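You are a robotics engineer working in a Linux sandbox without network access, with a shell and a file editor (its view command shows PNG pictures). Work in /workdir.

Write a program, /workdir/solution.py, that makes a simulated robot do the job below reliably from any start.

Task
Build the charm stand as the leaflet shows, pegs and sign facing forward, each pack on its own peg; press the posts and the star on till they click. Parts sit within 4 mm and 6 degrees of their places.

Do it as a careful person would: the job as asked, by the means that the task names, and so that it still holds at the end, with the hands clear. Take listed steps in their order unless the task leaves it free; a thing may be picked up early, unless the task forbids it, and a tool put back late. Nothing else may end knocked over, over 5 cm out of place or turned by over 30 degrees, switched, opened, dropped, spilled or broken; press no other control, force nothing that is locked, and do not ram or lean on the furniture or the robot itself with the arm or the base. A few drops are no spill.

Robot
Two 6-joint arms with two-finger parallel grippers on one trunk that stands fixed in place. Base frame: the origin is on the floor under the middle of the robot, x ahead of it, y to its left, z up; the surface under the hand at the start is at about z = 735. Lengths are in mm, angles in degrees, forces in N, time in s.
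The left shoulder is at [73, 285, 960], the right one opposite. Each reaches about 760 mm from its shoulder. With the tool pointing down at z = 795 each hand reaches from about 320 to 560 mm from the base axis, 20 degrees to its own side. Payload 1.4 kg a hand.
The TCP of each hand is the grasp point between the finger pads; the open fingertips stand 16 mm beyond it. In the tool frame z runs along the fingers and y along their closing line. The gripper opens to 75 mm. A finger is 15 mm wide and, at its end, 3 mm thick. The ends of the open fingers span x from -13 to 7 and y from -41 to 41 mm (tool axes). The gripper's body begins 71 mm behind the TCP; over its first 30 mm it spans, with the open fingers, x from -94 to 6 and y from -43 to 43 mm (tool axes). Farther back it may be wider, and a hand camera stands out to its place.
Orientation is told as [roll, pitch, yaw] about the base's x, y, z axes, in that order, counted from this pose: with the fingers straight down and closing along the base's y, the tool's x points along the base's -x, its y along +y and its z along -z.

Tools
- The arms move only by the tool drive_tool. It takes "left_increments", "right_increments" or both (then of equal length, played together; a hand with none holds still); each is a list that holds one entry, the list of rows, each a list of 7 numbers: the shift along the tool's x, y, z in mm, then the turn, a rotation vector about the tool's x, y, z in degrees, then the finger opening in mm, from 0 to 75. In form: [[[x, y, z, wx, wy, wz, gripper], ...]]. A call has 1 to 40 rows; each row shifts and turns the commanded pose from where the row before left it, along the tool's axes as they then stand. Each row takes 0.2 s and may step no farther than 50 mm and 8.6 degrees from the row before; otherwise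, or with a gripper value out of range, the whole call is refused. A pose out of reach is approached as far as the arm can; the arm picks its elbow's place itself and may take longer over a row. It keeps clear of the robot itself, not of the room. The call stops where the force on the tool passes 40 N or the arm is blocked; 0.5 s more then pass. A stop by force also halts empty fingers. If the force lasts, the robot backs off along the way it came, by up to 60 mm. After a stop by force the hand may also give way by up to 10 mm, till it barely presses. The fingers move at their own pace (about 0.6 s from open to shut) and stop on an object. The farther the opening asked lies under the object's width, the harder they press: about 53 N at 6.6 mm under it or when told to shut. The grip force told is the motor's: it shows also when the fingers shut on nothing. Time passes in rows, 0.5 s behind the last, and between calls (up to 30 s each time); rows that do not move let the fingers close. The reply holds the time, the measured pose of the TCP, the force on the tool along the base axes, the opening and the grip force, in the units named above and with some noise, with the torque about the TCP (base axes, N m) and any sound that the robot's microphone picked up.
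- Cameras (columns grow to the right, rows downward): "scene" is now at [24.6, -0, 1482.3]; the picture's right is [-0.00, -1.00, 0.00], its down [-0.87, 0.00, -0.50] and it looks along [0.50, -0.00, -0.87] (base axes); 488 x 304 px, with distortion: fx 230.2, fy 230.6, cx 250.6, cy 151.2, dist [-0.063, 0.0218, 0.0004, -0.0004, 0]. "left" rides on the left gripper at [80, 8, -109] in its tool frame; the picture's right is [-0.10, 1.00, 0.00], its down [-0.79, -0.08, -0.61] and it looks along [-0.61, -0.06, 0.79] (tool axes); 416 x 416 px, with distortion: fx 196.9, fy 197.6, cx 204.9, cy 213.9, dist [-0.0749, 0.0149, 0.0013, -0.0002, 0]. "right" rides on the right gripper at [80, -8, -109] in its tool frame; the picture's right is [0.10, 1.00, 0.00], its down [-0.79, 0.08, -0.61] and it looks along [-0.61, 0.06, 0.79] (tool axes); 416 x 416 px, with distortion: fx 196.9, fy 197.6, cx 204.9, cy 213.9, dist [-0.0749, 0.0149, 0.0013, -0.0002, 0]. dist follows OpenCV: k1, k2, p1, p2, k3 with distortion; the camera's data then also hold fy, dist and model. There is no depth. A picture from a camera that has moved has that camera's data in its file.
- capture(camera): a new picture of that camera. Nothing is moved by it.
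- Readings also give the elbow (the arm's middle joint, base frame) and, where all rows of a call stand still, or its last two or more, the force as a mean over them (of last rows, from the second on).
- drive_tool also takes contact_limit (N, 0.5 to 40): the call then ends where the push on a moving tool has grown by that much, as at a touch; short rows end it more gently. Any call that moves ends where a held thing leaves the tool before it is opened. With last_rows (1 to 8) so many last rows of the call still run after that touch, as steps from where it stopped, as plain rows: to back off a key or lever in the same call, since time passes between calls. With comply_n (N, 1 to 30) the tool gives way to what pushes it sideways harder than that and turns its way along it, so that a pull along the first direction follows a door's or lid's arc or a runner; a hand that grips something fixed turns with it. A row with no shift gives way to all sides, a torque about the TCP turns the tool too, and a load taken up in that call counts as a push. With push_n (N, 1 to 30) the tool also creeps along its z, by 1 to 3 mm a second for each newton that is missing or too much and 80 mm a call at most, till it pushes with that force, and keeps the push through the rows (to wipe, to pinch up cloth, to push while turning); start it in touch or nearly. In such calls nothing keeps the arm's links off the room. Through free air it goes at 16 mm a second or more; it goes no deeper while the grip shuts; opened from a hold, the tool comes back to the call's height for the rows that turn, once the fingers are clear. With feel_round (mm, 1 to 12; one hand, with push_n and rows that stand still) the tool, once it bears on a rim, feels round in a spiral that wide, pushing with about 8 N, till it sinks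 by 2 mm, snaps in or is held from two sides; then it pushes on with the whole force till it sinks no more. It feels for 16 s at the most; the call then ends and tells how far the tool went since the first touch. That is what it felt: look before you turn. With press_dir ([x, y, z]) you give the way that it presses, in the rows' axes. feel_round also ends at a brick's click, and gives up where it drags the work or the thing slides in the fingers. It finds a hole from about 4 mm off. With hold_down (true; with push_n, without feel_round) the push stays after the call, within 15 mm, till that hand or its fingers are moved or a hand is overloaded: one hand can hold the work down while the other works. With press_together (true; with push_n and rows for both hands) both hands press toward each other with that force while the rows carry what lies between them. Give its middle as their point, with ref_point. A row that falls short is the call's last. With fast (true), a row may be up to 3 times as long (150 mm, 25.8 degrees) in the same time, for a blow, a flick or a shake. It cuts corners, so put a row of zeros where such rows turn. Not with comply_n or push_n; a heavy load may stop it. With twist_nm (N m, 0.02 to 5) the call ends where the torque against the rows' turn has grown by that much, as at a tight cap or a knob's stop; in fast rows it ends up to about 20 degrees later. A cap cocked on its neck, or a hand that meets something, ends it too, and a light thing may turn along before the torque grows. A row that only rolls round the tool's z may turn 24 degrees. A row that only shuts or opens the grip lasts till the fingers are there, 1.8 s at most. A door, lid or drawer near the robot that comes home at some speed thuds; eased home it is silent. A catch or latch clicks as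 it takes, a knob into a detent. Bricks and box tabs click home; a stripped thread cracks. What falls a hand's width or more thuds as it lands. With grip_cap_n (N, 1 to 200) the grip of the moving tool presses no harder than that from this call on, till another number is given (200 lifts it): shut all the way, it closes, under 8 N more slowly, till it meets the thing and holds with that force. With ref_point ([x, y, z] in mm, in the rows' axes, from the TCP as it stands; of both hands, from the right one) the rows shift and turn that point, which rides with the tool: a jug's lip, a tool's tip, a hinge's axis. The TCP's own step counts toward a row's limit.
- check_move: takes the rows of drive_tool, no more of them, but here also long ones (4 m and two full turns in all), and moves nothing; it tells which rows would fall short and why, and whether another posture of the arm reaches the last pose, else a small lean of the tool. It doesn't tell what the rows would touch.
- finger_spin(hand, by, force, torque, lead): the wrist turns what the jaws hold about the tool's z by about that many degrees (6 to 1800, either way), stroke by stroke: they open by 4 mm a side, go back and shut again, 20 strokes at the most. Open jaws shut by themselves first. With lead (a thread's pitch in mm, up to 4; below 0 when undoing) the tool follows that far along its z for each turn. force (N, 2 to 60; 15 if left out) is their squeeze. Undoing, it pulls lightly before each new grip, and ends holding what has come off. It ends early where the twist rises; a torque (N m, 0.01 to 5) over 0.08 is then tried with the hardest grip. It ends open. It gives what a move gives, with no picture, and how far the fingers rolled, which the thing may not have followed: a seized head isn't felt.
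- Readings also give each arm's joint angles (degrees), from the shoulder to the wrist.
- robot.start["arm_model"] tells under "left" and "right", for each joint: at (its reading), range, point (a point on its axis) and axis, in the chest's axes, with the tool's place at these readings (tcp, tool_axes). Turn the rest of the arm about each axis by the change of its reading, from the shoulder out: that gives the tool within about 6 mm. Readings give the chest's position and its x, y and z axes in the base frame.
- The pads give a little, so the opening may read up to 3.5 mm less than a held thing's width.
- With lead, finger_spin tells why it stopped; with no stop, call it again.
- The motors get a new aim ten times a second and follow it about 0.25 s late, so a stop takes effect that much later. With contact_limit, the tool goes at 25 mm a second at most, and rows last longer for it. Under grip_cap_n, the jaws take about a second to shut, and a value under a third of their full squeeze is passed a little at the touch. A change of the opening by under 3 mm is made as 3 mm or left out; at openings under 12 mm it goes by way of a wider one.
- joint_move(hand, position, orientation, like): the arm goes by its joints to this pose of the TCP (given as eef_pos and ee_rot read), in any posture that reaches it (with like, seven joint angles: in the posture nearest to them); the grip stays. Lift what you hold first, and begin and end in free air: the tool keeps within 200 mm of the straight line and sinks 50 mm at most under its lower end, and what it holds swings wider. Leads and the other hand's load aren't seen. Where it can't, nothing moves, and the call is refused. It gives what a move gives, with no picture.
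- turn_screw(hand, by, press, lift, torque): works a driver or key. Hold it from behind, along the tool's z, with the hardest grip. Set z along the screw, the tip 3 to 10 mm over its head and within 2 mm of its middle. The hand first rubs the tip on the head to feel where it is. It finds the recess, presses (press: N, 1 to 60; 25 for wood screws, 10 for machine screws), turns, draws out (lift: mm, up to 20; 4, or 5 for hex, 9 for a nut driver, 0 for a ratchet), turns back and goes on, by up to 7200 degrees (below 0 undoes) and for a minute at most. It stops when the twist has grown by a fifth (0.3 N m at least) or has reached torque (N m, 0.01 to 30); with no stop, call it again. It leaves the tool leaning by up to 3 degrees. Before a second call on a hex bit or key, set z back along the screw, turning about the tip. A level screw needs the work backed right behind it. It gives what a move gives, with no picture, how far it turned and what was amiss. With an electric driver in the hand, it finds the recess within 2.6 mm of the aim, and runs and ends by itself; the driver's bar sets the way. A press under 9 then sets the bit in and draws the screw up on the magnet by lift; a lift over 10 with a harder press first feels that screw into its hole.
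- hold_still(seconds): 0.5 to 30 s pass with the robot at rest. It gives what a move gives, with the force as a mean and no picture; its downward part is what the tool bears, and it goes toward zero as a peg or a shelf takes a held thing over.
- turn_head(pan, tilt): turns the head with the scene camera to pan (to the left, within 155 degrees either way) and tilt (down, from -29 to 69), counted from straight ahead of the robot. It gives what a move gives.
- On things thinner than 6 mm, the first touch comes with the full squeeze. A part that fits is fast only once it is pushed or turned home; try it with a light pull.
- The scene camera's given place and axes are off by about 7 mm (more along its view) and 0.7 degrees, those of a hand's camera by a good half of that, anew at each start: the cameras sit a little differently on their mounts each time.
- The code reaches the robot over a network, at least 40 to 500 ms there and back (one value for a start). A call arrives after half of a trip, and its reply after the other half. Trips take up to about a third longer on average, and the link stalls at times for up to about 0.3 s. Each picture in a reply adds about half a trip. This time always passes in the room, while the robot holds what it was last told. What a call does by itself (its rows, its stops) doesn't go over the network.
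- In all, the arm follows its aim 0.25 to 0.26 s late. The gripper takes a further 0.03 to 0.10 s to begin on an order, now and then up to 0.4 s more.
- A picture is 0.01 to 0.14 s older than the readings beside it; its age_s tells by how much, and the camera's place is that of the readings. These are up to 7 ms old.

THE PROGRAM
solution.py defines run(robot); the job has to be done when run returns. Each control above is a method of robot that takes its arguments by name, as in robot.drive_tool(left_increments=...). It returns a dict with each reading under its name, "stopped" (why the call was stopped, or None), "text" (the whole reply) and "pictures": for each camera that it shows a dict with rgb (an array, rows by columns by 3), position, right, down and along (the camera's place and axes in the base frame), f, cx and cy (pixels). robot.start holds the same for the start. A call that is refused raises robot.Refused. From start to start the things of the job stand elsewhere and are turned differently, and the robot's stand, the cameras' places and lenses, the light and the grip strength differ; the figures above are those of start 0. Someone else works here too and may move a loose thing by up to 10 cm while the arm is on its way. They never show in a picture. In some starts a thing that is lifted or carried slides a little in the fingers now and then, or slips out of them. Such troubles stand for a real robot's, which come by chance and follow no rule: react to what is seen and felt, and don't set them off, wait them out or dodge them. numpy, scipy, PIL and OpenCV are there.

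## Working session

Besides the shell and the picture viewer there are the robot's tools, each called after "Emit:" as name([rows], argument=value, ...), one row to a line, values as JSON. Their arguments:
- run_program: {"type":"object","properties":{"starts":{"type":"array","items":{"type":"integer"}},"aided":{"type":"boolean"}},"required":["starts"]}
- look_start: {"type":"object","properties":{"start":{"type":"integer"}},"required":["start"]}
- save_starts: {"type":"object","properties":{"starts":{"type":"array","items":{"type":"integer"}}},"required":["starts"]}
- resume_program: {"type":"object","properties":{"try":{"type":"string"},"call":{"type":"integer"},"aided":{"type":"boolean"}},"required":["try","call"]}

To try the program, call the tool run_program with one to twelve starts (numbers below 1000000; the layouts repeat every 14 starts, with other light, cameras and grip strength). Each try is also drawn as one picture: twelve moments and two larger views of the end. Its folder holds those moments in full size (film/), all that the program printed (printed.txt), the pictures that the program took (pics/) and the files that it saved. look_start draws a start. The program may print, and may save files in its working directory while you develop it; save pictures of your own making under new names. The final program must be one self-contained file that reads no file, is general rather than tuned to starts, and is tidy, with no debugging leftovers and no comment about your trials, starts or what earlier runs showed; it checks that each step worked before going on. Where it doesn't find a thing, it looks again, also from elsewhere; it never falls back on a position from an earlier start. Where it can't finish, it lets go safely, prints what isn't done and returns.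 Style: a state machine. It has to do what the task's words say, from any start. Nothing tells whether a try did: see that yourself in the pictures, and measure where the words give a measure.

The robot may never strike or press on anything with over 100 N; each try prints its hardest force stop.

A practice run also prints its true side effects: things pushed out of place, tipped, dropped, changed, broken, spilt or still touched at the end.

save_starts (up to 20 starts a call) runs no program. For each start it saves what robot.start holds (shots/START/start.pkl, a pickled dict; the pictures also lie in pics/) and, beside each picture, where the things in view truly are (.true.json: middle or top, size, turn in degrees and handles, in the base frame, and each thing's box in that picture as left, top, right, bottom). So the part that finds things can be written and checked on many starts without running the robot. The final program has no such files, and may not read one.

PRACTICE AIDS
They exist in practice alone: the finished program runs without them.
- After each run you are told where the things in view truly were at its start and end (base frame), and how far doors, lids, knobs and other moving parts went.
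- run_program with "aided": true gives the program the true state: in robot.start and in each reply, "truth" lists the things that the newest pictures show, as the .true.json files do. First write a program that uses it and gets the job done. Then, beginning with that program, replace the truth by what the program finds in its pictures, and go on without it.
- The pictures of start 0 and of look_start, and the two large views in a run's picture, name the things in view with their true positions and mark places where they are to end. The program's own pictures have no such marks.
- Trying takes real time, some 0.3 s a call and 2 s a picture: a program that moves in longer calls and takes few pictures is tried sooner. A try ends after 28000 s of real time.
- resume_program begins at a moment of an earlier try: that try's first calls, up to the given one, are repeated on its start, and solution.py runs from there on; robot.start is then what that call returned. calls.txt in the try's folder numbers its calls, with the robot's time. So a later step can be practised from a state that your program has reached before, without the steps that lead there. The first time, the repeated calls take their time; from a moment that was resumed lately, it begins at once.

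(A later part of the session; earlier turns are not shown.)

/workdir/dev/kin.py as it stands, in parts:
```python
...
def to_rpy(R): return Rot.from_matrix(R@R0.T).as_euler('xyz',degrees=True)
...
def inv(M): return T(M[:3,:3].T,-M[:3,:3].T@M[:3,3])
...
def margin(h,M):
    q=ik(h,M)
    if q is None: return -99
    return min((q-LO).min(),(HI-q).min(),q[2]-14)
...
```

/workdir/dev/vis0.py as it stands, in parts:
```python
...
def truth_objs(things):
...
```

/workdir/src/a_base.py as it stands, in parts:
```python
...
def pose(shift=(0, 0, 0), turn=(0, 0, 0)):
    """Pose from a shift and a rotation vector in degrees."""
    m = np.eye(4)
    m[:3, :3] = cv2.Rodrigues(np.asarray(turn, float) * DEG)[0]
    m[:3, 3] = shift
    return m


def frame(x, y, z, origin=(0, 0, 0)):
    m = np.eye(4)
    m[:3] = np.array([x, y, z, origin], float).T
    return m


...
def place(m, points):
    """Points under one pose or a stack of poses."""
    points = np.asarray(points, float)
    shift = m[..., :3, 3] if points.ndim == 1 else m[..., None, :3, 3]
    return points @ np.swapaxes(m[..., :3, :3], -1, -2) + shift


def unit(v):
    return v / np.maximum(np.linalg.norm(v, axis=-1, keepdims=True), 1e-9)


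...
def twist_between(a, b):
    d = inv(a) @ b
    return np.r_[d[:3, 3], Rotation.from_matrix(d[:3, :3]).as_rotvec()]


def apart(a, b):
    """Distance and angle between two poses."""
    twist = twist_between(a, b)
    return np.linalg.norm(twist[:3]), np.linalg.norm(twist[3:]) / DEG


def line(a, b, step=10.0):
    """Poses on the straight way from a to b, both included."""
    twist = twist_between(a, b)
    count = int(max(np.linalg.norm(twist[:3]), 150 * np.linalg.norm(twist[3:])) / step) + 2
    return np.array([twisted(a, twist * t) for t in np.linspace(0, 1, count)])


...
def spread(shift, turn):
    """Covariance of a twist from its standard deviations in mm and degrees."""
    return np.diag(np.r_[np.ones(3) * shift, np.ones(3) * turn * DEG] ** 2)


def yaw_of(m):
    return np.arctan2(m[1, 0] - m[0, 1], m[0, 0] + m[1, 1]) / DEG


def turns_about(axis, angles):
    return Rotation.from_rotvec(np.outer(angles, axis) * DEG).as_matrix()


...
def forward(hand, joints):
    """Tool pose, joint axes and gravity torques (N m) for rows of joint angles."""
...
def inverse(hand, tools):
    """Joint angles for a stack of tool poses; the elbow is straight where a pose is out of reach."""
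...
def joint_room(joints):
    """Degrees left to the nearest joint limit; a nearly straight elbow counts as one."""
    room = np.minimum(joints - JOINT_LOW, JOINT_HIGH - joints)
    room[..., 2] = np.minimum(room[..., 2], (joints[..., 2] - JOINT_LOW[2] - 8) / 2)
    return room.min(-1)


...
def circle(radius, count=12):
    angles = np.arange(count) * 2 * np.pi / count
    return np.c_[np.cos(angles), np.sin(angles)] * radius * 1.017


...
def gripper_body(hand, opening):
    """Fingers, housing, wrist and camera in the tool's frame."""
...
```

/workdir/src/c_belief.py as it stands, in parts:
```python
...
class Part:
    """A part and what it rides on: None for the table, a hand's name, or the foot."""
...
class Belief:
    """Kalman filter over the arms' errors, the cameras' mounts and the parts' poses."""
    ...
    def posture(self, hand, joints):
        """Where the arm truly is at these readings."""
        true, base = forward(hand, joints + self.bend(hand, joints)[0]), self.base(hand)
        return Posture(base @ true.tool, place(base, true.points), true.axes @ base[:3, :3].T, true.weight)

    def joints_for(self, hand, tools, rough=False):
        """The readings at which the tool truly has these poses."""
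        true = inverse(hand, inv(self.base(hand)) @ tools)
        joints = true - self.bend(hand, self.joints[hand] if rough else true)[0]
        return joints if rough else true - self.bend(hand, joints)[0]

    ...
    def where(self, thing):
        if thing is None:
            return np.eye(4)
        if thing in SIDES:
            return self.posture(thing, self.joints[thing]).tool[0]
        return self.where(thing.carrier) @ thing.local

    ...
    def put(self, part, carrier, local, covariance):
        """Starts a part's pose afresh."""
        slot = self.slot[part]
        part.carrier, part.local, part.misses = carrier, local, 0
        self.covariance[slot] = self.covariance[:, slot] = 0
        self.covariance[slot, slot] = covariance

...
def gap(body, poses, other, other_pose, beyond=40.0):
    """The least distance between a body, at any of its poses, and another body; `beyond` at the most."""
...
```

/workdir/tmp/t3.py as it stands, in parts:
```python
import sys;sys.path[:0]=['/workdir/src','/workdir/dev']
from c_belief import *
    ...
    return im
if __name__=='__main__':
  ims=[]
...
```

Emit:
run_program(starts=[0])

```text
start 0: the program ran to its end; ended at 144 s after 89 calls; force stops 0; side effects: none; picture: runs/009_start0/film.png
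truly, at the start (base frame, mm): peg rail middle [325.0, 214.0, 742.0], turned -68.0 degrees; red bear pack middle [459.0, -271.0, 768.0], turned -91.0 degrees; yellow bear pack middle [305.0, -247.0, 768.0], turned -98.0 degrees; blue bear pack middle [512.0, -401.0, 768.0], turned -89.0 degrees; peg rail middle [497.0, 219.0, 742.0], turned -83.0 degrees; pink heart pack middle [346.0, -306.0, 768.0], turned -122.0 degrees; purple heart pack middle [409.0, -320.0, 768.0], turned -82.0 degrees; green heart pack middle [283.0, -402.0, 768.0], turned -86.0 degrees; header sign middle [626.0, 154.0, 757.0], turned -98.0 degrees; square post middle [616.0, -239.0, 782.0], turned -112.0 degrees; square post middle [550.0, -289.0, 782.0], turned -54.0 degrees; square post middle [683.0, -296.0, 782.0], turned -125.0 degrees; square post middle [593.0, -505.0, 782.0], turned -97.0 degrees; star topper middle [552.0, -218.0, 754.0], turned -63.0 degrees; stand foot middle [433.0, -100.0, 751.0], turned -90.0 degrees
truly, at the end (base frame, mm): peg rail middle [325.0, 214.0, 742.0], turned -68.0 degrees; red bear pack middle [459.0, -271.0, 768.0], turned -91.0 degrees; yellow bear pack middle [305.0, -247.0, 768.0], turned -98.0 degrees; blue bear pack middle [512.0, -401.0, 768.0], turned -89.0 degrees; peg rail middle [497.0, 219.0, 742.0], turned -83.0 degrees; pink heart pack middle [346.0, -306.0, 768.0], turned -122.0 degrees; purple heart pack middle [409.0, -320.0, 768.0], turned -82.0 degrees; green heart pack middle [283.0, -402.0, 768.0], turned -86.0 degrees; header sign middle [626.0, 154.0, 757.0], turned -98.0 degrees; square post middle [616.0, -239.0, 782.0], turned -112.0 degrees; square post middle [550.0, -289.0, 782.0], turned -54.0 degrees; square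 post middle [683.0, -296.0, 782.0], turned -125.0 degrees; square post middle [593.0, -505.0, 782.0], turned -97.0 degrees; star topper middle [552.0, -218.0, 754.0], turned -63.0 degrees; stand foot middle [433.0, -100.0, 751.0], turned -90.0 degrees
```

```bash
cd /workdir; cat runs/009_start0/out.txt; python3 -c "
import numpy as np,cv2
a=np.load('runs/009_start0/steps.npy').reshape(2,-1,12)
im=np.full((700,1800,3),255,np.uint8)
for k in range(2):
  for j in range(6):
    c=a[k,:,j]-a[k,0,j];m=a[k,:,6+j]-a[k,0,j]
    f=lambda v:np.c_[j*300+10+np.arange(len(v))*7,k*350+190-v*80].astype(np.int32)
    cv2.polylines(im,[f(c)],False,(0,0,255),1);cv2.polylines(im,[f(m)],False,(0,0,0),2)
    for p in f(m): cv2.circle(im,tuple(p.tolist()),3,(255,0,0),-1)
cv2.imwrite('tmp/a.png',im)
np.set_printoptions(precision=2,suppress=True,linewidth=200)
e=a[:,:,:6]-a[:,:,6:]
print(e[:,7:9].mean(1),e[:,19:23].mean(1),e[:,27:30].mean(1))"
```

```text
 136.2 r go [ 400. -200.  900.] [  0. -20.   0.] err [1.9 0.  0.2] dq [ 0.1  0.3 -0.4  0.1  0.4  0.5] F [-0.13, 0.03, -0.77] w 30.4 0.1  
 137.2 r jm err [ 0.  -0.6  0.3] dq [ 0.1 -0.1  0.1 -0.   0.5  0.6] F [-1.1, -0.3, -0.3] w 30.4 0.1  
 138.8 r go [ 430. -180.  920.] [  0. -20.   0.] err [-0.5  0.1  0.1] dq [-0.  -0.3  0.5 -0.4 -0.2 -0.2] F [-1.63, -0.83, -0.41] w 30.4 0.0  
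 140.5 r go [ 390. -220.  880.] [  0. -20.   0.] err [-1.2  0.1 -1.8] dq [ 0.2  0.6 -0.4  0.6  0.5  0.8] F [1.39, 0.34, -0.24] w 30.4 0.0  
 142.3 r go [ 430. -180.  920.] [  0. -20.   0.] err [2.4 1.6 0.2] dq [-0.   0.2 -0.4 -0.2 -0.3 -0.2] F [-1.36, -0.35, -0.19] w 30.4 0.0  
 144.0 r go [ 390. -220.  880.] [  0. -20.   0.] err [-1.6 -0.4 -0.3] dq [ 0.1  0.3 -0.5  1.   0.5  0.7] F [1.05, 0.19, -0.26] w 30.4 0.1  
[[ 0.04  0.09  0.24  0.23  0.55  0.37]
 [-0.19  0.46 -0.13  0.26  0.13 -0.05]] [[-0.11 -0.38  0.04 -0.71 -0.46 -0.35]
 [-0.17 -0.26  0.05 -0.69 -0.55 -0.57]] [[-0.02  0.29  0.26  0.1   0.61  0.18]
 [-0.18  0.26 -0.04  0.47  0.24  0.36]]
```

View /workdir/tmp/a.png

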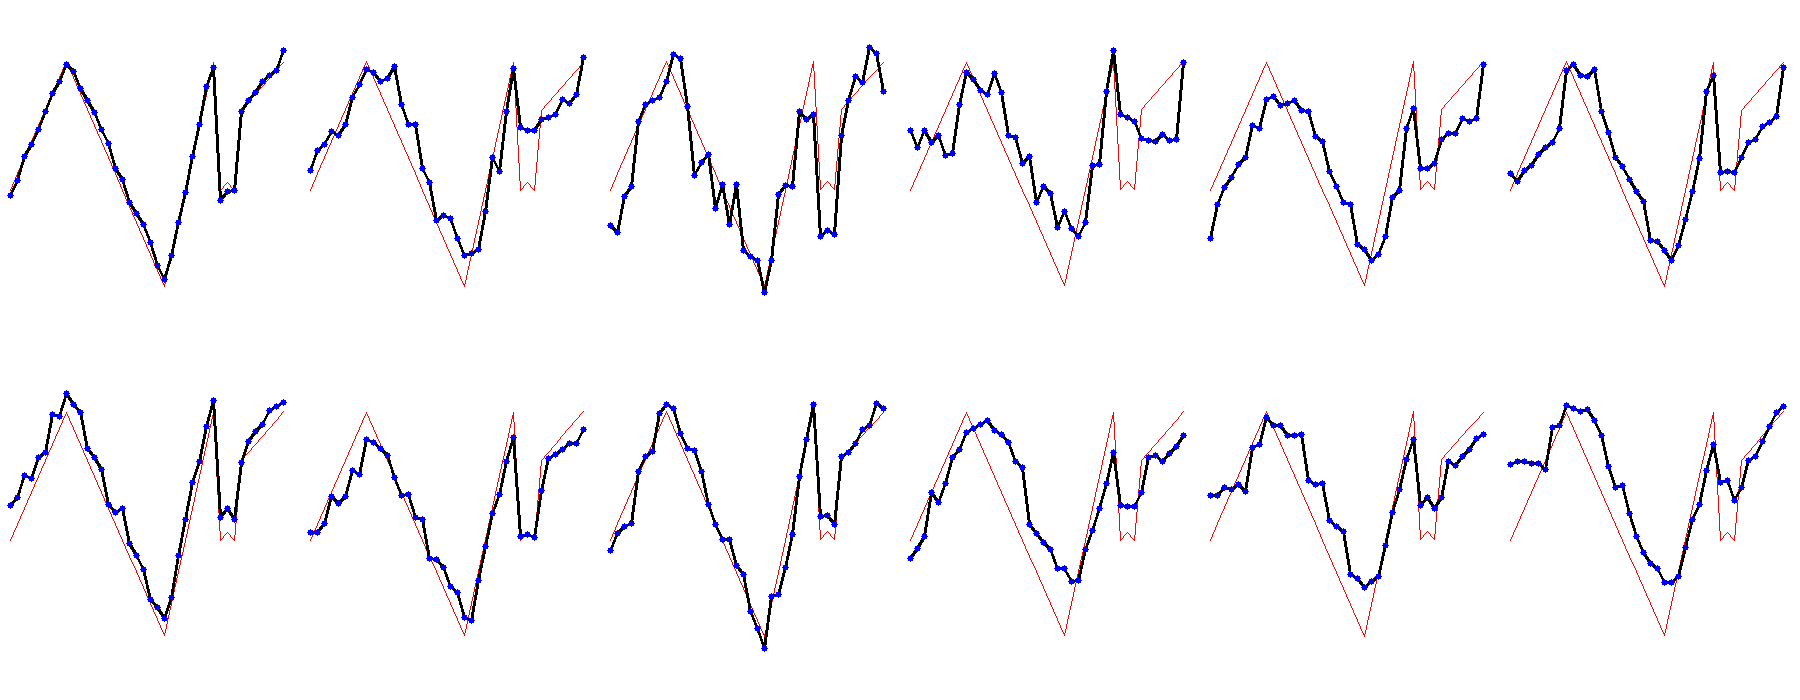

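```bash
cd /workdir/src
cat > d_motion.py <<'E'
from c_belief import *  # dev


# ---------------------------------------------------------------- moving an arm

PLAY = np.array([0.4, 0.8, 0.8, 1.3, 1.0, 1.0])  # how far friction may leave a joint from its command


class Setback(Exception):
    """Something did not go as planned; the state machine looks again and tries anew."""


class Arm:
    """Drives one arm in its joints' space and reports its readings to the belief."""

    def __init__(self, robot, belief, hand):
        self.robot, self.belief, self.hand = robot, belief, hand
        self.read(robot.start)
        self.aim = self.joints
        self.asked = self.opening

    def read(self, reply):
        """Joins the joints' and the tool's readings into one set of joint angles."""
        hand = self.hand
        joints = np.array(reply[f'{hand}_joint angles'], float)[[0, 1, 3, 4, 5, 6]]
        tool, points, axes, _ = (value[0] for value in forward(hand, joints))
        told = Rotation.from_euler('xyz', reply[f'{hand}_ee_rot'], degrees=True).as_matrix() @ FINGERS_DOWN[:3, :3]
        misfit = np.r_[reply[f'{hand}_eef_pos'] - tool[:3, 3], Rotation.from_matrix(told @ tool[:3, :3].T).as_rotvec()]
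        slope = np.c_[np.cross(axes, tool[:3, 3] - points), axes].T * DEG
        self.joints = joints + slope.T @ np.linalg.solve(slope @ slope.T + spread(0.15, 0.06) / 0.035 ** 2, misfit)
        self.opening = reply[f'{hand}_gripper_width']
        self.squeeze = reply[f'{hand}_grip_force']
        self.force = np.array(reply.get(f'{hand}_mean force', reply[f'{hand}_wrist_force']), float)
        self.heard = reply['text'].lower()
        self.belief.read(hand, self.joints, self.opening)

    @property
    def tool(self):
        return self.belief.where(self.hand)

    def drive(self, path, still=3, **options):
        """Commands these joint angles one row after the other; tells why it was stopped, if it was."""
        tools = forward(self.hand, np.vstack([self.aim, *path])).tool
        rows = [[*map(float, twist_between(a, b) / np.repeat([1, DEG], 3)), float(self.asked)]
                for a, b in zip(tools, tools[1:])] + [[0, 0, 0, 0, 0, 0, float(self.asked)]] * still
        for first in range(0, len(rows), 40):
            reply = self.robot.drive_tool(**{f'{self.hand}_increments': [rows[first:first + 40]]}, **options)
            self.read(reply)
            note_drive(self, reply, rows, options)  # dev
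            if reply['stopped']:
                self.aim = self.joints
                return reply['stopped']
        self.aim = path[-1] if len(path) else self.aim
        return None

    def follow(self, waypoints, pace=30.0, still=3):
        """Moves through joint waypoints, `pace` mm a row at the most, easing in and out."""
        corners = np.vstack([self.aim, *waypoints])
        fine = np.vstack([np.linspace(a, b, 24) for a, b in zip(corners, corners[1:])])
        tools = forward(self.hand, fine).tool
        shifts = np.linalg.norm(np.diff(tools[:, :3, 3], axis=0), axis=1)
        turns = Rotation.from_matrix(np.swapaxes(tools[:-1, :3, :3], 1, 2) @ tools[1:, :3, :3]).magnitude() / DEG
        way = np.r_[0, np.cumsum(np.maximum.reduce([shifts, 5 * turns, 4 * abs(np.diff(fine, axis=0)).max(1)]) + 1e-9)]
        count = 1
        while True:
            steps = np.minimum(np.minimum(np.arange(count) + 1, np.arange(count, 0, -1)) / 3, 1) * pace
            if steps.sum() >= way[-1]:
                break
            count += 1
        marks = np.cumsum(steps) / steps.sum() * way[-1]
        stopped = self.drive(np.array([np.interp(marks, way, column) for column in fine.T]).T, still)
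        if stopped:
            raise Setback(f'the {self.hand} arm was stopped: {stopped}')

    def slide(self, tool, pace=12.0, still=3):
        """Moves the tool straight to a pose."""
        joints = self.belief.joints_for(self.hand, line(self.tool, tool))
        self.aim = self.joints + np.clip(self.aim - self.joints, -PLAY, PLAY)
        lead = (self.aim - self.joints) * np.linspace(1, 0, len(joints))[:, None]
        self.follow((joints + lead)[1:], pace, still)

    def nudge(self, point, shift, firmness=(1, 1, 1), **options):
        """Shifts a point that rides on the tool with the three big joints, which stick least."""
        true = self.belief.posture(self.hand, self.joints)
        slope = np.cross(true.axes[0, :3], point - true.points[0, :3]).T * DEG * np.array(firmness)[:, None]
        change = np.linalg.solve(slope.T @ slope + np.diag([0.1, 0.5, 0.1]), slope.T @ (shift * firmness))
        return self.drive([self.aim + np.r_[change, 0, 0, 0]], **options)

    def settle(self, tool, point=(0, 0, 0), within=0.5, angle=0.7, firmness=(1, 1, 0.4)):
        """Works the friction's lag off, till a point of the tool is where that tool pose has it."""
        for _ in range(3):
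            if apart(self.tool, tool)[1] < angle:
                break
            lag = self.belief.joints_for(self.hand, tool)[0] - self.joints
            self.follow([self.aim + lag], 12.0)
        for _ in range(6):
            here = place(self.tool, point)
            lag = place(tool, point) - here
            if np.linalg.norm(lag * firmness) < within:
                return
            if np.linalg.norm(lag) > 12 or self.nudge(here, lag, firmness):
                raise Setback(f'the {self.hand} arm does not get to its place')

    def set_fingers(self, opening, squeeze=200):
        self.asked = float(np.clip(opening, 0, 75))
        self.drive([], 7, grip_cap_n=squeeze)
E
cat > e_plan.py <<'E'
from d_motion import *  # dev


# ---------------------------------------------------------------- planning

Grip = namedtuple('Grip', 'tool width cost')
Access = namedtuple('Access', 'hand grip at back opening cost')


def grips_round(point, closing, width, best_pitch, cost=0.0, pad=(-3, 0, 5)):
    """Grips that close along a level line through a point of a part, with the fingers from any side."""
    grips = []
    for y, pitch in itertools.product((closing, -closing), np.arange(-180, 180, 7.5)):
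        z = turns_about(y, [-pitch])[0] @ -Z
        tool = frame(np.cross(y, z), y, z, point) @ pose(-np.array(pad, float))
        grips.append(Grip(tool, width, cost + min(abs(pitch - best_pitch), 60) / 30))
    return grips


def level_lines(step):
    return turns_about(Z, np.arange(0, 180, step)) @ Y


GRIPS = {
    'post': [grip for closing in (X, Y) for z, cost in ((42, 0), (55, 0.5), (30, 0.7))
             for grip in grips_round((0, 0, z), closing, 22, 40, cost)],
    'pack': grips_round((0, 0, 22), Y, 40, 35) + grips_round((0, 0, 31), Y, 40, 35, 0.6)
            + grips_round((0, 0, 30), X, 18, 20, 1),
    'rail': [grip for y, cost in ((-33, 0), (33, 0), (-90, 3), (90, 3))
             for grip in grips_round((0, y, 8.5), X, 22, 30, cost, (0, 0, 10.5))],
    'sign': [grip for y, cost in ((0, 0), (-30, 1.5), (30, 1.5)) for grip in grips_round((0, y, 21), X, 20, 30, cost)]
            + [grip for closing in level_lines(30) for grip in grips_round((0, 0, 41.5), closing, 5.4, 55, 3, (4, 0, 13))],
    'star': grips_round((0, 0, 22), X, 8, 35, 0, (-1, 0, 9)) + grips_round((0, 0, 25), Y, 32.4, 40, 0.5),
}
SYMMETRIES = {'post': [pose(turn=angle * Z) for angle in (0, 90, 180, 270)]}
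PARKED = {hand: pose((230, 480 * side, 970)) @ FINGERS_DOWN for hand, side in SIDES.items()}


class Planner:
    """Finds grips, places to set a part down, and ways for the arms that touch nothing."""

    def __init__(self, belief):
        self.belief = belief

    def obstacles(self, *without):
        return [(part.body, self.belief.where(part)) for part in self.belief.known()
                if part not in without] + [(PLATFORM, np.eye(4))]

    def room(self, hand, tools):
        return joint_room(self.belief.joints_for(hand, tools, rough=True))

    def clearance(self, hand, tools, opening, obstacles, enough=15.0):
        """The least gap that the gripper and the forearm leave to the obstacles."""
        gripper = gripper_body(hand, opening)
        points = self.belief.posture(hand, self.belief.joints_for(hand, tools, rough=True)).points
        forearm = np.concatenate([np.linspace(points[:, 2], points[:, 3], 6), points[None, :, 4]]).reshape(-1, 3)
        least = enough
        for body, at in obstacles:
            least = min(gap(gripper, tools, body, at, least), body.distance(place(inv(at), forearm)).min() - 50)
            if least < 0:
                break
        return least

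    @staticmethod
    def headroom(hand, tools):
        """The fingertips' height over the table, or that of the camera less a margin."""
        corners = gripper_body(hand, 30).corners
        return np.minimum(place(tools, np.vstack(corners[:6]))[..., 2].min(-1),
                          place(tools, np.vstack(corners[6:]))[..., 2].min(-1) - 6) - TABLE

    def strain(self, hand, tools):
        """A cost for tool poses near the arm's limits; infinite for those that can't be taken."""
        room = self.room(hand, tools)
        return np.where((room > 2) & (self.headroom(hand, tools) > 2), np.maximum(12 - room, 0) / 5, np.inf)

    def access(self, hand, part, grip, at, way, obstacles):
        """Whether a grip on a part at `at` can be taken or given up, the part coming or going by `way`."""
        tool = at @ grip.tool
        carried = line(tool, pose(way) @ tool, 15)
        if self.room(hand, carried).min() < 1:
            return None
        loaded = self.clearance(hand, carried, grip.width, obstacles)
        if loaded < 3:
            return None
        best = None
        for spare, (along, up) in itertools.product((20, 11), ((40, 15), (0, 45), (45, 0))):
            back, opening = up * Z - along * tool[:3, 2], min(grip.width + spare, 75)
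            empty = line(tool, pose(back) @ tool, 12)
            if self.room(hand, empty).min() < 1 or gap(gripper_body(hand, opening), empty, part.body, at, 2) < 1:
                continue
            free = min(loaded, self.clearance(hand, empty, opening, obstacles, loaded))
            cost = grip.cost + self.strain(hand, tool)[0] + max(10 - free, 0) / 3 + 0.8 * (spare < 20)
            if free >= 2.5 and (best is None or cost < best.cost):
                best = Access(hand, grip, at, back, opening, cost)
                if free >= min(loaded, 10):
                    break
        return best

    def candidates(self, part, at):
        """The cost of each of a part's grips for each hand, judged by reach alone."""
        grips = GRIPS[part.kind]
        tools, costs = at @ np.array([grip.tool for grip in grips]), np.array([grip.cost for grip in grips])
        return np.array([costs + self.strain(hand, tools) for hand in SIDES])

    def accesses(self, part, places, way, obstacles, most):
        """The best few ways to hold a part at any of these places."""
        costs = np.array([self.candidates(part, at) for at in places])
        found = []
        for place_index, hand, grip in cheapest(costs, 120):
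            access = self.access(list(SIDES)[hand], part, GRIPS[part.kind][grip], places[place_index], way, obstacles)
            if access and len(found := found + [access]) == most:
                break
        return sorted(found, key=lambda access: access.cost)

    def direct(self, part, goal, way, before, after, shun=lambda access: 0):
        """The best pair of accesses that takes a part to its goal in one grip."""
        start = self.belief.where(part)
        goals = [goal @ turn for turn in SYMMETRIES.get(part.kind, [np.eye(4)])]
        costs = self.candidates(part, start) + np.array([self.candidates(part, at) for at in goals])
        best, least = None, np.inf
        for goal_index, hand, grip in cheapest(costs, 80):
            if costs[goal_index, hand, grip] >= least:
                break
            hand, grip = list(SIDES)[hand], GRIPS[part.kind][grip]
            take = self.access(hand, part, grip, start, 30 * Z, before)
            leave = take and self.access(hand, part, grip, goals[goal_index], way, after)
            if leave and take.cost + leave.cost + shun(take) < least:
                best, least = (take, leave), take.cost + leave.cost + shun(take)
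        return best

    def free_places(self, part, obstacles):
        """Upright poses on the bare table, with a cost for being crowded."""
        yaws = (0, 30, 60) if part.kind == 'post' else range(-60, 61, 20)
        places = np.array([pose((x, y, TABLE), yaw * Z) for x in range(240, 620, 30) for y in range(-510, 511, 30)
                           for yaw in yaws])
        rims = part.body.rims[part.body.rims[:, 2] < 12]
        points = place(places, rims[::max(len(rims) // 40, 1)])
        room = np.full(len(places), 60.0)
        for body, at in obstacles:
            near = body.distance(place(inv(at), places[:, :3, 3])) < part.body.radius + 60
            if near.any():
                room[near] = np.minimum(room[near], body.distance(place(inv(at), points[near])).min(1))
        keep = room > 18
        return places[keep], (60 - room[keep]) / 25

    def relay(self, part, goal, way, before, later, after, shun=lambda access: 0):
        """A pair of accesses that sets a part down where another grip can take it to its goal."""
        start = self.belief.where(part)
        turns = SYMMETRIES.get(part.kind, [np.eye(4)])
        takes = self.accesses(part, [start], 30 * Z, before, 10)
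        ends = self.accesses(part, [goal @ turn for turn in turns], way, after, 6)
        places, crowding = self.free_places(part, before + later)
        if not takes or not ends or not len(places):
            return None
        first = np.array([take.cost + shun(take) + self.strain(take.hand, places @ take.grip.tool) for take in takes])
        second = np.array([end.cost + self.strain(end.hand, places @ end.grip.tool) for end in ends])
        distance = np.linalg.norm(places[:, :3, 3] - start[:3, 3], axis=1)
        costs = first + second.min(0) + crowding + distance / 200
        best, least, known = None, np.inf, {}
        for take, spot in cheapest(costs, 400):
            if costs[take, spot] > least - 0.5:
                break
            if spot not in known:
                options = (self.access(ends[i].hand, part, ends[i].grip, places[spot], 30 * Z, later)
                           for i, in cheapest(second[:, spot], 2))
                known[spot] = next(filter(None, options), None)
            leave = known[spot] and self.access(takes[take].hand, part, takes[take].grip, places[spot], 30 * Z, before)
            if leave:
                cost = costs[take, spot] + sum(one.cost - one.grip.cost for one in (leave, known[spot])) / 2
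                if cost < least:
                    best, least = (takes[take], leave), cost
        return best

    def route(self, hand, goal, opening):
        """Joint waypoints to a tool pose, lifted and drawn in as far as it takes to pass clear."""
        belief = self.belief
        held = [part for part in belief.known() if part.carrier == hand]
        other = next(name for name in SIDES if name != hand)
        obstacles = self.obstacles(*held) + [(gripper_body(other, belief.opening[other]), belief.where(other))]

        def free(tools):
            least = min(self.clearance(hand, tools, opening, obstacles, 25), self.headroom(hand, tools).min() + 8)
            for part in held:
                least = min(least, place(tools @ part.local, part.body.rims[::7])[..., 2].min() - TABLE + 5,
                            *(gap(part.body, tools @ part.local, body, at, 25) for body, at in obstacles))
            return least

        def detours(tool):
            """Ways out from a pose: their length, their waypoints and their clearance."""
            inward = unit(((60, 300 * SIDES[hand], 0) - tool[:3, 3]) * (1, 1, 0))
            ways = []
            for up, back in itertools.product((0, 40, 90, 150, 220), (0, 50, 110)):
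                tools = line(tool, pose(up * Z + back * inward) @ tool, 12)
                if not up + back or self.room(hand, tools[1:]).min() > 1:
                    ways.append((np.hypot(up, back), tools))
            return ways

        start = belief.where(hand)
        outs, ins = detours(start), detours(goal)
        ends = min(free(start[None]), free(goal[None]), 15) - 1.5
        passable, best, widest = {}, None, 0
        for out, back in sorted(itertools.product(outs, ins), key=lambda pair: pair[0][0] + pair[1][0]):
            for _, tools in (out, back):
                if id(tools) not in passable:
                    passable[id(tools)] = free(tools) > ends
            if not passable[id(out[1])] or not passable[id(back[1])]:
                continue
            first, last = belief.joints_for(hand, out[1]), belief.joints_for(hand, back[1][::-1])
            tools = belief.posture(hand, np.linspace(first[-1], last[0], int(abs(first[-1] - last[0]).max() / 1.5) + 2)).tool
            away = np.minimum(*(np.linalg.norm(tools[:, :3, 3] - end[:3, 3], axis=1) for end in (start, goal))) > 45
            width = free(tools[away]) if away.any() else 25
            if width > widest and (away.all() or free(tools[~away]) > ends):
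                best, widest = np.r_[first[1:], last], width
                if width >= 20:
                    break
        if widest < 5:
            raise Setback(f'no clear way for the {hand} arm')
        return best


def cheapest(costs, most):
    """Indices of the lowest finite costs, in order."""
    order = np.argsort(costs, axis=None)[:most]
    return zip(*np.unravel_index(order[np.isfinite(costs.ravel()[order])], costs.shape))
E
cat > /workdir/tmp/t4.py <<'E'
import sys;sys.path[:0]=['/workdir/src','/workdir/dev']
from e_plan import *
import pickle,time,vis0,kin,json
np.set_printoptions(precision=0,suppress=True,linewidth=170)
def layout(s):
    seen={}
    for k in range(s,34,14):
        for c in ['scene','left','right']:
            for t in json.load(open(f'/workdir/shots/{k}/pics/000_{c}.true.json'))['things']: seen[t['name'],tuple(t['centre'])]=t
    return vis0.truth_objs([seen[k] for k in sorted(seen)])
def seats(F):
    S=[];at=lambda x,y,z:F@pose((22+x,y,z))
    for lv,cols in enumerate((['red','yellow','blue'],['pink','purple','green'])):
        z=18+80*lv
        S+=[('post',None,at(0,y,z),40*Z) for y in (112,-112)]+[('rail',None,at(0,0,z+66),45*Z)]+[('pack',c,at(-30.5,y,z+66+9+2.3-58),-45*X+4*Z) for c,y in zip(cols,(66,0,-66))]
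    return S+[('sign',None,at(0,0,178),35*Z),('star',None,at(0,0,214),30*Z)]
def desc(a):
    t=a.at@a.grip.tool;r=kin.to_rpy(t[:3,:3]);return '%s w%d p%d y%d c%.1f'%(a.hand[0],a.grip.width,-r[1],r[2],a.cost)
if __name__=='__main__':
  for s in eval(sys.argv[1]):
    objs=layout(s);parts=[Part(k,n.split()[0]) for k,M,n in objs];B=Belief(parts)
    for h in SIDES: B.read(h,inverse(h,PARKED[h])[0],75)
    for p,(k,M,n) in zip(parts,objs): B.put(p,None,M,np.eye(6))
    foot=[p for p in parts if p.kind=='foot']
    if not foot or len(parts)<15: print(s,'incomplete',len(parts));
    if not foot: continue
    foot=foot[0];Pl=Planner(B);out=[];t0=time.time()
    for kind,col,goal,way in seats(foot.local):
        opts=[p for p in parts if p.loose and p.kind==kind and col in(None,p.colour)];res=None
        if not opts: out.append(kind+' none');continue
        for p in opts:
            ob=Pl.obstacles(p);r=Pl.direct(p,goal,way,ob,ob)
            if r and (res is None or r[0].cost+r[1].cost<res[1][0].cost+res[1][1].cost): res=p,r
        if res: p=res[0];out.append('%s %s>%s'%(col or kind,desc(res[1][0]),desc(res[1][1]).split()[-1]))
        else:
            for p in opts:
                ob=Pl.obstacles(p);r=Pl.relay(p,goal,way,ob,ob,ob)
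                if r: break
            out.append('%s RELAY %s to %s %d'%(col or kind,desc(r[0]),r[1].at[:2,3],yaw_of(r[1].at)) if r else '%s FAIL at %s'%(col or kind,p.local[:2,3]))
        B.put(p,foot,inv(foot.local)@goal,np.eye(6))
    print(s,'%.0fs'%(time.time()-t0),foot.local[:2,3],' | '.join(out))
E
cd /workdir; python3 tmp/t4.py "range(14)"
```

```text
0 15s [ 433. -100.] post r w22 p37 y-22 c0.1>c0.1 | post r w22 p45 y-35 c0.2>c0.2 | rail r w22 p-7 y-68 c6.2>c5.6 | red RELAY r w18 p22 y89 c1.4 to [ 390. -420.] -59 | yellow RELAY r w18 p14 y82 c1.2 to [ 300. -210.] -59 | blue r w40 p37 y1 c0.1>c2.0 | post FAIL at [ 593. -505.] | post r w22 p37 y-7 c0.1>c0.1 | rail FAIL at [518. 222.] | pink r w40 p45 y-32 c0.3>c0.3 | purple r w40 p37 y7 c0.1>c2.0 | green FAIL at [ 283. -402.] | sign l w5 p52 y-37 c3.1>c3.1 | star r w32 p14 y26 c3.2>c1.3
1 9s [ 433. -100.] post r w22 p37 y-82 c0.1>c0.1 | post r w22 p37 y-17 c0.4>c0.1 | rail r w22 p7 y111 c4.2>c5.3 | red r w40 p29 y-18 c1.0>c2.6 | yellow RELAY r w18 p14 y94 c1.2 to [ 300. -210.] -59 | blue r w40 p37 y17 c0.1>c2.0 | post r w22 p37 y-72 c0.1>c0.1 | post r w22 p37 y-14 c0.1>c0.1 | rail FAIL at [539. 190.] | pink RELAY r w40 p7 y5 c0.9 to [ 300. -300.] 59 | purple r w40 p37 y4 c0.1>c2.0 | green r w40 p37 y-13 c0.1>c2.0 | sign l w20 p45 y-88 c0.8>c2.1 | star r w32 p22 y13 c1.1>c1.3
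2 16s [433.   0.] post r w22 p37 y0 c0.1>c0.1 | post r w22 p37 y96 c0.1>c0.1 | rail l w22 p7 y-105 c1.2>c0.8 | red FAIL at [ 497. -172.] | yellow RELAY r w40 p14 y-6 c0.7 to [ 330. -210.] 59 | blue r w40 p29 y-35 c0.8>c2.7 | post r w22 p37 y9 c0.3>c0.1 | post FAIL at [ 440. -307.] | rail FAIL at [519. 294.] | pink r w40 p52 y-2 c0.6>c0.6 | purple r w40 p37 y-13 c0.1>c2.0 | green r w40 p29 y3 c0.9>c2.7 | sign l w20 p29 y-83 c0.0>c1.3 | star RELAY r w8 p7 y65 c1.0 to [ 540. -270.] -40
3 20s [433.   0.] post r w22 p37 y-1 c0.6>c0.6 | post r w22 p37 y-18 c1.8>c0.6 | rail l w22 p7 y-103 c0.8>c0.8 | red r w40 p29 y6 c0.2>c2.5 | yellow FAIL at [ 308. -210.] | blue r w40 p37 y11 c0.1>c2.0 | post FAIL at [ 576. -274.] | post r w22 p37 y79 c0.1>c0.1 | rail l w22 p-15 y82 c1.5>c3.3 | pink FAIL at [ 337. -289.] | purple FAIL at [ 446. -304.] | green r w40 p30 y3 c0.8>c2.7 | sign l w20 p45 y-84 c1.8>c2.1 | star FAIL at [595.  -5.]
4 13s [433.   0.] post r w22 p37 y55 c0.1>c0.1 | post r w22 p29 y6 c0.3>c0.3 | rail l w22 p7 y-95 c0.8>c0.8 | red r w40 p45 y-2 c2.3>c0.3 | yellow RELAY r w18 p22 y86 c1.1 to [ 480. -210.] 0 | blue r w40 p37 y3 c0.1>c2.0 | post r w22 p37 y0 c0.1>c0.1 | post FAIL at [ 564. -288.] | rail FAIL at [528. 326.] | pink RELAY r w18 p14 y75 c1.2 to [ 300. -210.] -59 | purple r w40 p37 y19 c0.1>c2.0 | green r w40 p37 y38 c0.1>c2.0 | sign l w5 p52 y-32 c3.1>c3.1 | star FAIL at [580.  -4.]
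5 7s [483. -50.] post r w22 p52 y-12 c0.4>c0.4 | post r w22 p22 y26 c1.1>c0.6 | rail l w22 p0 y61 c4.0>c7.3 | red r w40 p29 y-19 c0.9>c2.5 | yellow r w40 p37 y14 c0.2>c2.0 | blue r w40 p37 y-28 c0.1>c2.0 | post r w22 p37 y38 c0.6>c0.6 | post r w22 p52 y-9 c0.4>c0.4 | rail FAIL at [567. 229.] | pink r w40 p45 y-38 c0.3>c0.3 | purple r w40 p37 y3 c0.1>c2.0 | green r w40 p37 y6 c0.1>c2.0 | sign l w5 p52 y-32 c3.1>c3.1 | star r w8 p45 y72 c0.3>c2.6
6 8s [433.   0.] post r w22 p37 y29 c0.1>c0.1 | post r w22 p37 y28 c1.0>c0.6 | rail l w22 p7 y-79 c0.8>c0.8 | red r w40 p29 y13 c0.8>c2.6 | yellow RELAY r w40 p22 y-3 c0.6 to [ 570. -150.] 59 | blue r w40 p37 y38 c0.1>c2.0 | post FAIL at [671. -56.] | post r w22 p45 y36 c0.4>c0.2 | rail l w22 p-15 y89 c1.5>c3.3 | pink r w40 p37 y-9 c0.1>c0.8 | purple r w40 p37 y1 c0.1>c2.0 | green r w40 p37 y-29 c0.1>c2.0 | sign l w20 p30 y-85 c0.8>c1.3 | star FAIL at [605. -63.]
7 5s [483.  50.] post l w22 p45 y-6 c0.2>c0.2 | post r w22 p37 y79 c0.1>c0.1 | rail l w22 p7 y-90 c1.7>c0.8 | red RELAY r w40 p14 y-4 c1.0 to [ 360. -120.] 0 | yellow l w40 p52 y-15 c1.4>c1.6 | blue r w40 p37 y3 c0.1>c2.0 | post r w22 p59 y-7 c1.2>c1.2 | post r w22 p37 y9 c0.1>c0.1 | rail l w22 p-15 y61 c1.5>c1.6 | pink r w40 p45 y39 c0.3>c0.3 | purple r w40 p37 y4 c0.1>c2.0 | green r w40 p37 y28 c0.1>c2.0 | sign l w5 p52 y5 c3.1>c3.1 | star FAIL at [608.  64.]
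8 15s [483. -50.] post r w22 p37 y87 c0.1>c0.1 | post r w22 p37 y-6 c0.1>c0.1 | rail r w22 p7 y89 c3.8>c5.3 | red FAIL at [ 558. -249.] | yellow r w40 p37 y-14 c0.1>c2.0 | blue r w40 p37 y-4 c1.7>c1.9 | post r w22 p45 y0 c1.4>c0.2 | post FAIL at [ 615. -238.] | rail FAIL at [540. 270.] | pink FAIL at [ 415. -271.] | purple r w40 p37 y11 c0.1>c2.0 | green r w40 p37 y-40 c0.1>c2.0 | sign FAIL at [634. 203.] | star FAIL at [ 599. -158.]
9 5s [433.   0.] post r w22 p37 y-11 c0.1>c0.1 | post r w22 p37 y19 c0.1>c0.1 | rail l w22 p7 y-95 c0.8>c0.8 | red r w40 p37 y23 c0.1>c0.8 | yellow r w40 p37 y-35 c0.1>c2.0 | blue RELAY r w18 p22 y-75 c1.1 to [ 570. -450.] 20 | post r w22 p37 y3 c0.1>c0.1 | post r w22 p30 y14 c0.3>c0.3 | rail l w22 p-15 y55 c1.5>c3.3 | pink r w40 p45 y29 c0.3>c0.3 | purple r w40 p37 y-34 c0.1>c2.0 | green r w40 p37 y7 c0.1>c2.0 | sign l w5 p52 y-34 c3.1>c3.1 | star r w8 p37 y79 c0.3>c2.4
10 8s [ 433. -100.] post r w22 p37 y-3 c0.1>c0.1 | post r w22 p37 y-29 c0.1>c0.1 | rail r w22 p7 y90 c3.8>c5.3 | red r w40 p37 y7 c1.0>c1.1 | yellow RELAY r w40 p0 y35 c1.2 to [ 300. -210.] -59 | blue r w40 p29 y7 c1.1>c2.7 | post r w22 p37 y96 c0.3>c0.1 | post r w22 p37 y66 c0.1>c0.1 | rail FAIL at [504. 202.] | pink r w40 p29 y9 c1.4>c2.5 | purple r w40 p37 y14 c0.1>c2.0 | green r w40 p37 y26 c0.1>c2.0 | sign l w5 p52 y-34 c3.1>c3.1 | star r w8 p29 y88 c0.2>c2.2
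11 9s [ 433. -100.] post r w22 p37 y23 c0.1>c0.1 | post r w22 p37 y-4 c0.1>c0.1 | rail r w22 p7 y59 c0.8>c0.8 | red r w40 p45 y19 c3.2>c0.3 | yellow r w40 p37 y26 c0.7>c1.9 | blue FAIL at [ 445. -502.] | post r w22 p37 y-55 c0.1>c0.1 | post r w22 p37 y55 c0.1>c0.1 | rail FAIL at [503. 244.] | pink RELAY r w18 p14 y104 c1.2 to [ 300. -240.] -59 | purple r w40 p37 y-1 c0.1>c2.0 | green RELAY r w18 p22 y-63 c1.1 to [ 300. -360.] 40 | sign l w20 p45 y-88 c0.5>c2.1 | star RELAY r w8 p7 y75 c0.9 to [ 540. -150.] 0
12 9s [ 433. -100.] post r w22 p37 y60 c0.1>c0.1 | post r w22 p37 y68 c0.1>c0.1 | rail FAIL at [547. 212.] | red r w40 p30 y21 c0.8>c2.6 | yellow r w40 p37 y35 c0.1>c2.0 | blue r w40 p30 y-12 c2.0>c2.7 | post r w22 p37 y82 c0.1>c0.1 | post r w22 p37 y-4 c0.1>c0.1 | rail FAIL at [419. 230.] | pink r w40 p29 y31 c1.2>c2.5 | purple r w40 p37 y7 c0.1>c2.0 | green r w40 p37 y15 c0.1>c2.0 | sign l w20 p45 y-60 c0.5>c2.1 | star r w8 p29 y76 c0.8>c2.2
13 4s [483.   0.] post r w22 p45 y67 c0.2>c0.2 | post r w22 p37 y83 c0.1>c0.1 | rail l w22 p-7 y89 c1.2>c2.9 | red RELAY r w40 p14 y-9 c0.7 to [ 570. -210.] 59 | yellow r w40 p37 y28 c0.1>c2.0 | blue r w40 p29 y25 c1.1>c2.7 | post r w22 p45 y14 c0.2>c0.4 | post r w22 p45 y36 c0.4>c0.2 | rail l w22 p-15 y89 c1.5>c2.8 | pink r w40 p37 y35 c0.7>c1.1 | purple r w40 p37 y3 c0.1>c2.0 | green r w40 p37 y33 c0.1>c2.0 | sign l w5 p52 y-19 c3.1>c3.1 | star FAIL at [679. -78.]
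```

```bash
cd /workdir/src && python3 - <<'E'
s=open('e_plan.py').read()
a=s.index('def grips_round');b=s.index('SYMMETRIES =')
s=s[:a]+'''def grips_round(point, closing, width, best_pitch, cost=0.0, pad=(-3, 0, 5), lowest=None):
    """Grips that close along a level line through a point of a part, with the fingers from any side.

    With `lowest`, the fingers come from above and their tips end at that height.
    """
    grips = []
    pitches = np.arange(-180, 180, 7.5) if lowest is None else np.arange(-45, 76, 7.5)
    for y, pitch in itertools.product((closing, -closing), pitches):
        z = turns_about(y, [-pitch])[0] @ -Z
        tool = frame(np.cross(y, z), y, z, point) @ pose(-np.array(pad, float))
        if lowest is not None:
            tool[2, 3] += lowest - place(tool, [(6.5, 0, 16), (-3.8, 0, 16)])[:, 2].min()
        grips.append(Grip(tool, width, cost + min(abs(pitch - best_pitch), 60) / 30))
    return grips


GRIPS = {
    'post': [grip for closing in (X, Y) for grip in grips_round((0, 0, 42), closing, 22, 40)
             + grips_round((0, 0, 56), closing, 22, 40, 0.5) + grips_round((0, 0, 0), closing, 10, 40, 2, lowest=70)],
    'pack': grips_round((0, 0, 22), Y, 40, 35) + grips_round((0, 0, 32), Y, 40, 35, 0.5)
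            + grips_round((0, 0, 31), X, 18, 20, 1) + grips_round((0, 0, 0), X, 2.6, 20, 2.5, lowest=47),
    'rail': [grip for y in (-33, 33) for grip in grips_round((0, y, 0), X, 22, 30, 0, (0, 0, 10), lowest=3)]
            + grips_round((0, 33, 7), X, 22, 180, 1, (0, 0, 12)),
    'sign': [grip for y, cost in ((0, 0), (-30, 1.5), (30, 1.5)) for grip in grips_round((0, y, 21), X, 20, 30, cost)]
            + [grip for closing in turns_about(Z, np.arange(0, 180, 30)) @ Y
               for grip in grips_round((0, 0, 0), closing, 5.4, 55, 3, (3.5, 0, 12), lowest=SIGN_TOP + 1.7)],
    'star': grips_round((0, 0, 0), X, 8, 35, 0, lowest=15) + grips_round((0, 0, 25), Y, 32.4, 40, 0.5),
}
'''+s[b:]
s=s.replace("""itertools.product((20, 11), ((40, 15), (0, 45), (45, 0)))""","""itertools.product((20, 12, 8), ((40, 15), (0, 45), (45, 0)))""")
s=s.replace("0.8 * (spare < 20)","(20 - spare) ** 2 / 100")
s=s.replace("""        best, least = None, np.inf
        for goal_index, hand, grip in cheapest(costs, 80):
            if costs[goal_index, hand, grip] >= least:
                break
            hand, grip = list(SIDES)[hand], GRIPS[part.kind][grip]
            take = self.access(hand, part, grip, start, 30 * Z, before)
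""","""        best, least = None, np.inf
        for goal_index, hand, grip in cheapest(costs, 150):
            if costs[goal_index, hand, grip] >= least - 0.3:
                break
            hand, grip = list(SIDES)[hand], GRIPS[part.kind][grip]
            take = self.access(hand, part, grip, start, 30 * Z, before)
""")
s=s.replace("cheapest(costs, 120)","cheapest(costs, 300)")
open('e_plan.py','w').write(s)
E
cd /workdir; python3 tmp/t4.py "range(14)" | python3 -c "
import sys
for l in sys.stdin:
    a=l.strip().split(' | ');print(' '.join(a[0].split()[:4]),'|',' | '.join(x for x in a[1:] if 'FAIL' in x or 'RELAY' in x or x[:4] in('rail','sign','star')))"
```

```text
0 17s [ 433. | rail l w22 p29 y-68 c0.0>c0.0 | red RELAY r w18 p22 y89 c1.2 to [ 390. -420.] -59 | yellow RELAY r w18 p14 y82 c1.2 to [ 300. -210.] -59 | post FAIL at [ 593. -505.] | rail l w22 p37 y-83 c0.2>c0.2 | green FAIL at [ 283. -402.] | sign l w5 p52 y-37 c3.1>c3.1 | star r w32 p14 y26 c3.2>c1.3
1 10s [ 433. | rail l w22 p29 y-69 c0.0>c0.0 | yellow RELAY r w18 p14 y94 c1.2 to [ 300. -210.] -59 | rail l w22 p37 y-90 c0.2>c0.2 | pink RELAY r w40 p7 y5 c0.9 to [ 300. -300.] 59 | sign l w20 p45 y-88 c0.8>c2.1 | star r w32 p22 y13 c1.1>c1.3
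2 16s [433. 0.] | rail l w22 p22 y-105 c0.3>c0.2 | red FAIL at [ 497. -172.] | yellow RELAY r w40 p14 y-6 c0.7 to [ 330. -210.] 59 | post FAIL at [ 440. -307.] | rail FAIL at [519. 294.] | sign l w20 p29 y-83 c0.0>c1.3 | star r w8 p37 y64 c3.1>c1.6
3 26s [433. 0.] | rail r w22 p29 y77 c0.0>c0.0 | yellow FAIL at [ 308. -210.] | post FAIL at [ 576. -274.] | rail l w22 p29 y-98 c0.0>c0.0 | pink FAIL at [ 337. -289.] | purple FAIL at [ 446. -304.] | sign l w20 p45 y-84 c1.8>c2.1 | star FAIL at [595.  -5.]
4 18s [433. 0.] | rail l w22 p29 y-95 c0.2>c0.0 | yellow RELAY r w18 p22 y86 c1.1 to [ 480. -210.] 0 | post FAIL at [ 564. -288.] | rail FAIL at [528. 326.] | pink RELAY r w18 p14 y75 c1.2 to [ 300. -210.] -59 | sign l w5 p52 y-32 c3.1>c3.1 | star FAIL at [580.  -4.]
5 10s [483. -50.] | rail l w22 p29 y-93 c0.0>c0.0 | rail r w22 p29 y61 c0.2>c0.0 | sign l w5 p52 y-32 c3.1>c3.1 | star r w8 p45 y72 c0.3>c1.9
6 10s [433. 0.] | rail l w22 p29 y-79 c0.0>c0.0 | post FAIL at [671. -56.] | rail l w22 p29 y-90 c0.0>c0.0 | sign l w20 p30 y-85 c0.8>c1.3 | star FAIL at [605. -63.]
7 7s [483. 50.] | rail l w22 p22 y-90 c1.2>c0.2 | red RELAY r w40 p14 y-4 c1.0 to [ 360. -120.] 0 | rail l w22 p-15 y61 c1.5>c1.6 | sign l w5 p52 y5 c3.1>c3.1 | star FAIL at [608.  64.]
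8 17s [483. -50.] | rail l w22 p29 y-90 c0.0>c0.0 | red FAIL at [ 558. -249.] | post FAIL at [ 615. -238.] | rail FAIL at [540. 270.] | pink FAIL at [ 415. -271.] | sign FAIL at [634. 203.] | star FAIL at [ 599. -158.]
9 5s [433. 0.] | rail l w22 p30 y-95 c0.0>c0.0 | blue RELAY r w18 p22 y-75 c1.1 to [ 570. -450.] 59 | rail r w22 p37 y55 c0.2>c0.2 | sign l w5 p52 y-34 c3.1>c3.1 | star r w8 p37 y79 c0.4>c1.6
10 7s [ 433. | rail l w22 p29 y-90 c0.0>c0.0 | yellow RELAY r w18 p14 y125 c1.2 to [ 300. -210.] -59 | rail l w22 p37 y-87 c0.2>c0.2 | sign l w5 p52 y-34 c3.1>c3.1 | star r w8 p29 y88 c0.2>c1.4
11 11s [ 433. | rail r w22 p29 y59 c0.0>c0.0 | blue FAIL at [ 445. -502.] | rail FAIL at [503. 244.] | pink RELAY r w40 p0 y14 c1.2 to [ 300. -240.] -59 | green RELAY r w40 p0 y26 c1.2 to [ 270. -360.] 59 | sign l w20 p45 y-88 c0.5>c2.1 | star RELAY r w8 p7 y75 c0.9 to [ 540. -150.] 0
12 6s [ 433. | rail l w22 p30 y-85 c0.0>c0.0 | rail l w22 p37 y-89 c0.9>c0.2 | sign l w20 p45 y-60 c0.5>c2.1 | star r w8 p29 y76 c0.4>c1.4
13 5s [483. 0.] | rail l w22 p29 y-90 c0.0>c0.0 | red RELAY r w40 p14 y-9 c0.7 to [ 570. -210.] 59 | rail l w22 p37 y-90 c0.9>c0.2 | sign l w5 p52 y-19 c3.1>c3.1 | star FAIL at [679. -78.]
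```

```bash
cd /workdir; python3 - <<'E'
s=open('tmp/t4.py').read()
s=s.replace("""            out.append('%s RELAY""","""            if not r:
                tk=Pl.accesses(p,[p.local],30*Z,ob,10);en=Pl.accesses(p,[goal@t for t in SYMMETRIES.get(kind,[np.eye(4)])],way,ob,6);print('   ',s,col or kind,p.local[:2,3],int(yaw_of(p.local)),'takes',[desc(a) for a in tk[:3]],'ends',[desc(a) for a in en[:3]],len(Pl.free_places(p,ob)[0]))
            out.append('%s RELAY""")
open('tmp/t4b.py','w').write(s)
E
python3 tmp/t4b.py "[0,2,3,8,11]" | grep '^   '
```

```text
    0 post [ 593. -505.] -7 takes [] ends ['r w22 p37 y0 c0.1', 'r w22 p37 y90 c0.1', 'l w22 p37 y-90 c0.1'] 903
    0 green [ 283. -402.] 4 takes [] ends ['r w40 p37 y0 c1.6', 'r w40 p52 y0 c1.6', 'l w40 p52 y0 c1.6'] 2474
    2 red [ 497. -172.] -2 takes [] ends ['r w40 p45 y0 c0.3', 'l w40 p45 y0 c0.3', 'r w40 p37 y0 c0.8'] 1878
    2 post [ 440. -307.] 4 takes [] ends ['r w22 p37 y0 c0.1', 'l w22 p37 y-90 c0.1', 'r w22 p37 y90 c0.1'] 884
    2 rail [519. 294.] -3 takes [] ends ['l w22 p29 y-90 c0.0', 'r w22 p29 y90 c0.0', 'l w22 p29 y-90 c0.0'] 954
    3 yellow [ 308. -210.] 8 takes [] ends ['r w40 p45 y0 c1.9', 'l w40 p45 y0 c1.9', 'r w40 p37 y0 c2.0'] 1861
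    3 post [ 576. -274.] -11 takes [] ends ['l w22 p37 y-90 c0.1', 'l w22 p37 y-90 c0.1', 'r w22 p37 y90 c0.1'] 853
    3 pink [ 337. -289.] -28 takes [] ends ['r w40 p45 y0 c0.3', 'l w40 p45 y0 c0.3', 'r w40 p37 y0 c0.8'] 2241
    3 purple [ 446. -304.] 1 takes [] ends ['r w40 p45 y0 c1.9', 'l w40 p45 y0 c1.9', 'r w40 p37 y0 c2.0'] 2242
    3 star [595.  -5.] 24 takes [] ends ['l w32 p37 y0 c0.6', 'r w32 p37 y0 c0.6', 'l w8 p37 y-90 c1.6'] 2540
    8 red [ 558. -249.] 29 takes [] ends ['r w40 p45 y0 c0.3', 'l w40 p45 y0 c0.3', 'r w40 p37 y0 c0.8'] 2013
    8 post [ 615. -238.] -9 takes [] ends ['r w22 p37 y90 c0.1', 'r w22 p37 y0 c0.1', 'r w22 p37 y0 c0.1'] 953
    8 rail [540. 270.] 14 takes [] ends ['r w22 p29 y90 c0.0', 'r w22 p37 y90 c0.2', 'r w22 p37 y90 c0.2'] 1089
    8 pink [ 415. -271.] 6 takes [] ends ['r w40 p45 y0 c0.3', 'l w40 p45 y0 c0.3', 'r w40 p37 y0 c0.8'] 2147
    8 sign [634. 203.] -5 takes [] ends ['r w20 p37 y90 c1.7', 'r w20 p45 y90 c2.1', 'r w20 p52 y90 c2.2'] 1341
    8 star [ 599. -158.] -11 takes [] ends ['r w32 p37 y0 c0.6', 'r w32 p45 y0 c0.7', 'l w32 p45 y0 c0.7'] 2377
    11 blue [ 445. -502.] -38 takes [] ends ['r w40 p52 y0 c1.6', 'l w40 p52 y0 c1.6', 'r w40 p45 y0 c1.9'] 1901
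    11 rail [503. 244.] -14 takes [] ends ['r w22 p29 y90 c0.0', 'r w22 p29 y90 c0.0', 'r w22 p22 y90 c0.2'] 855
```

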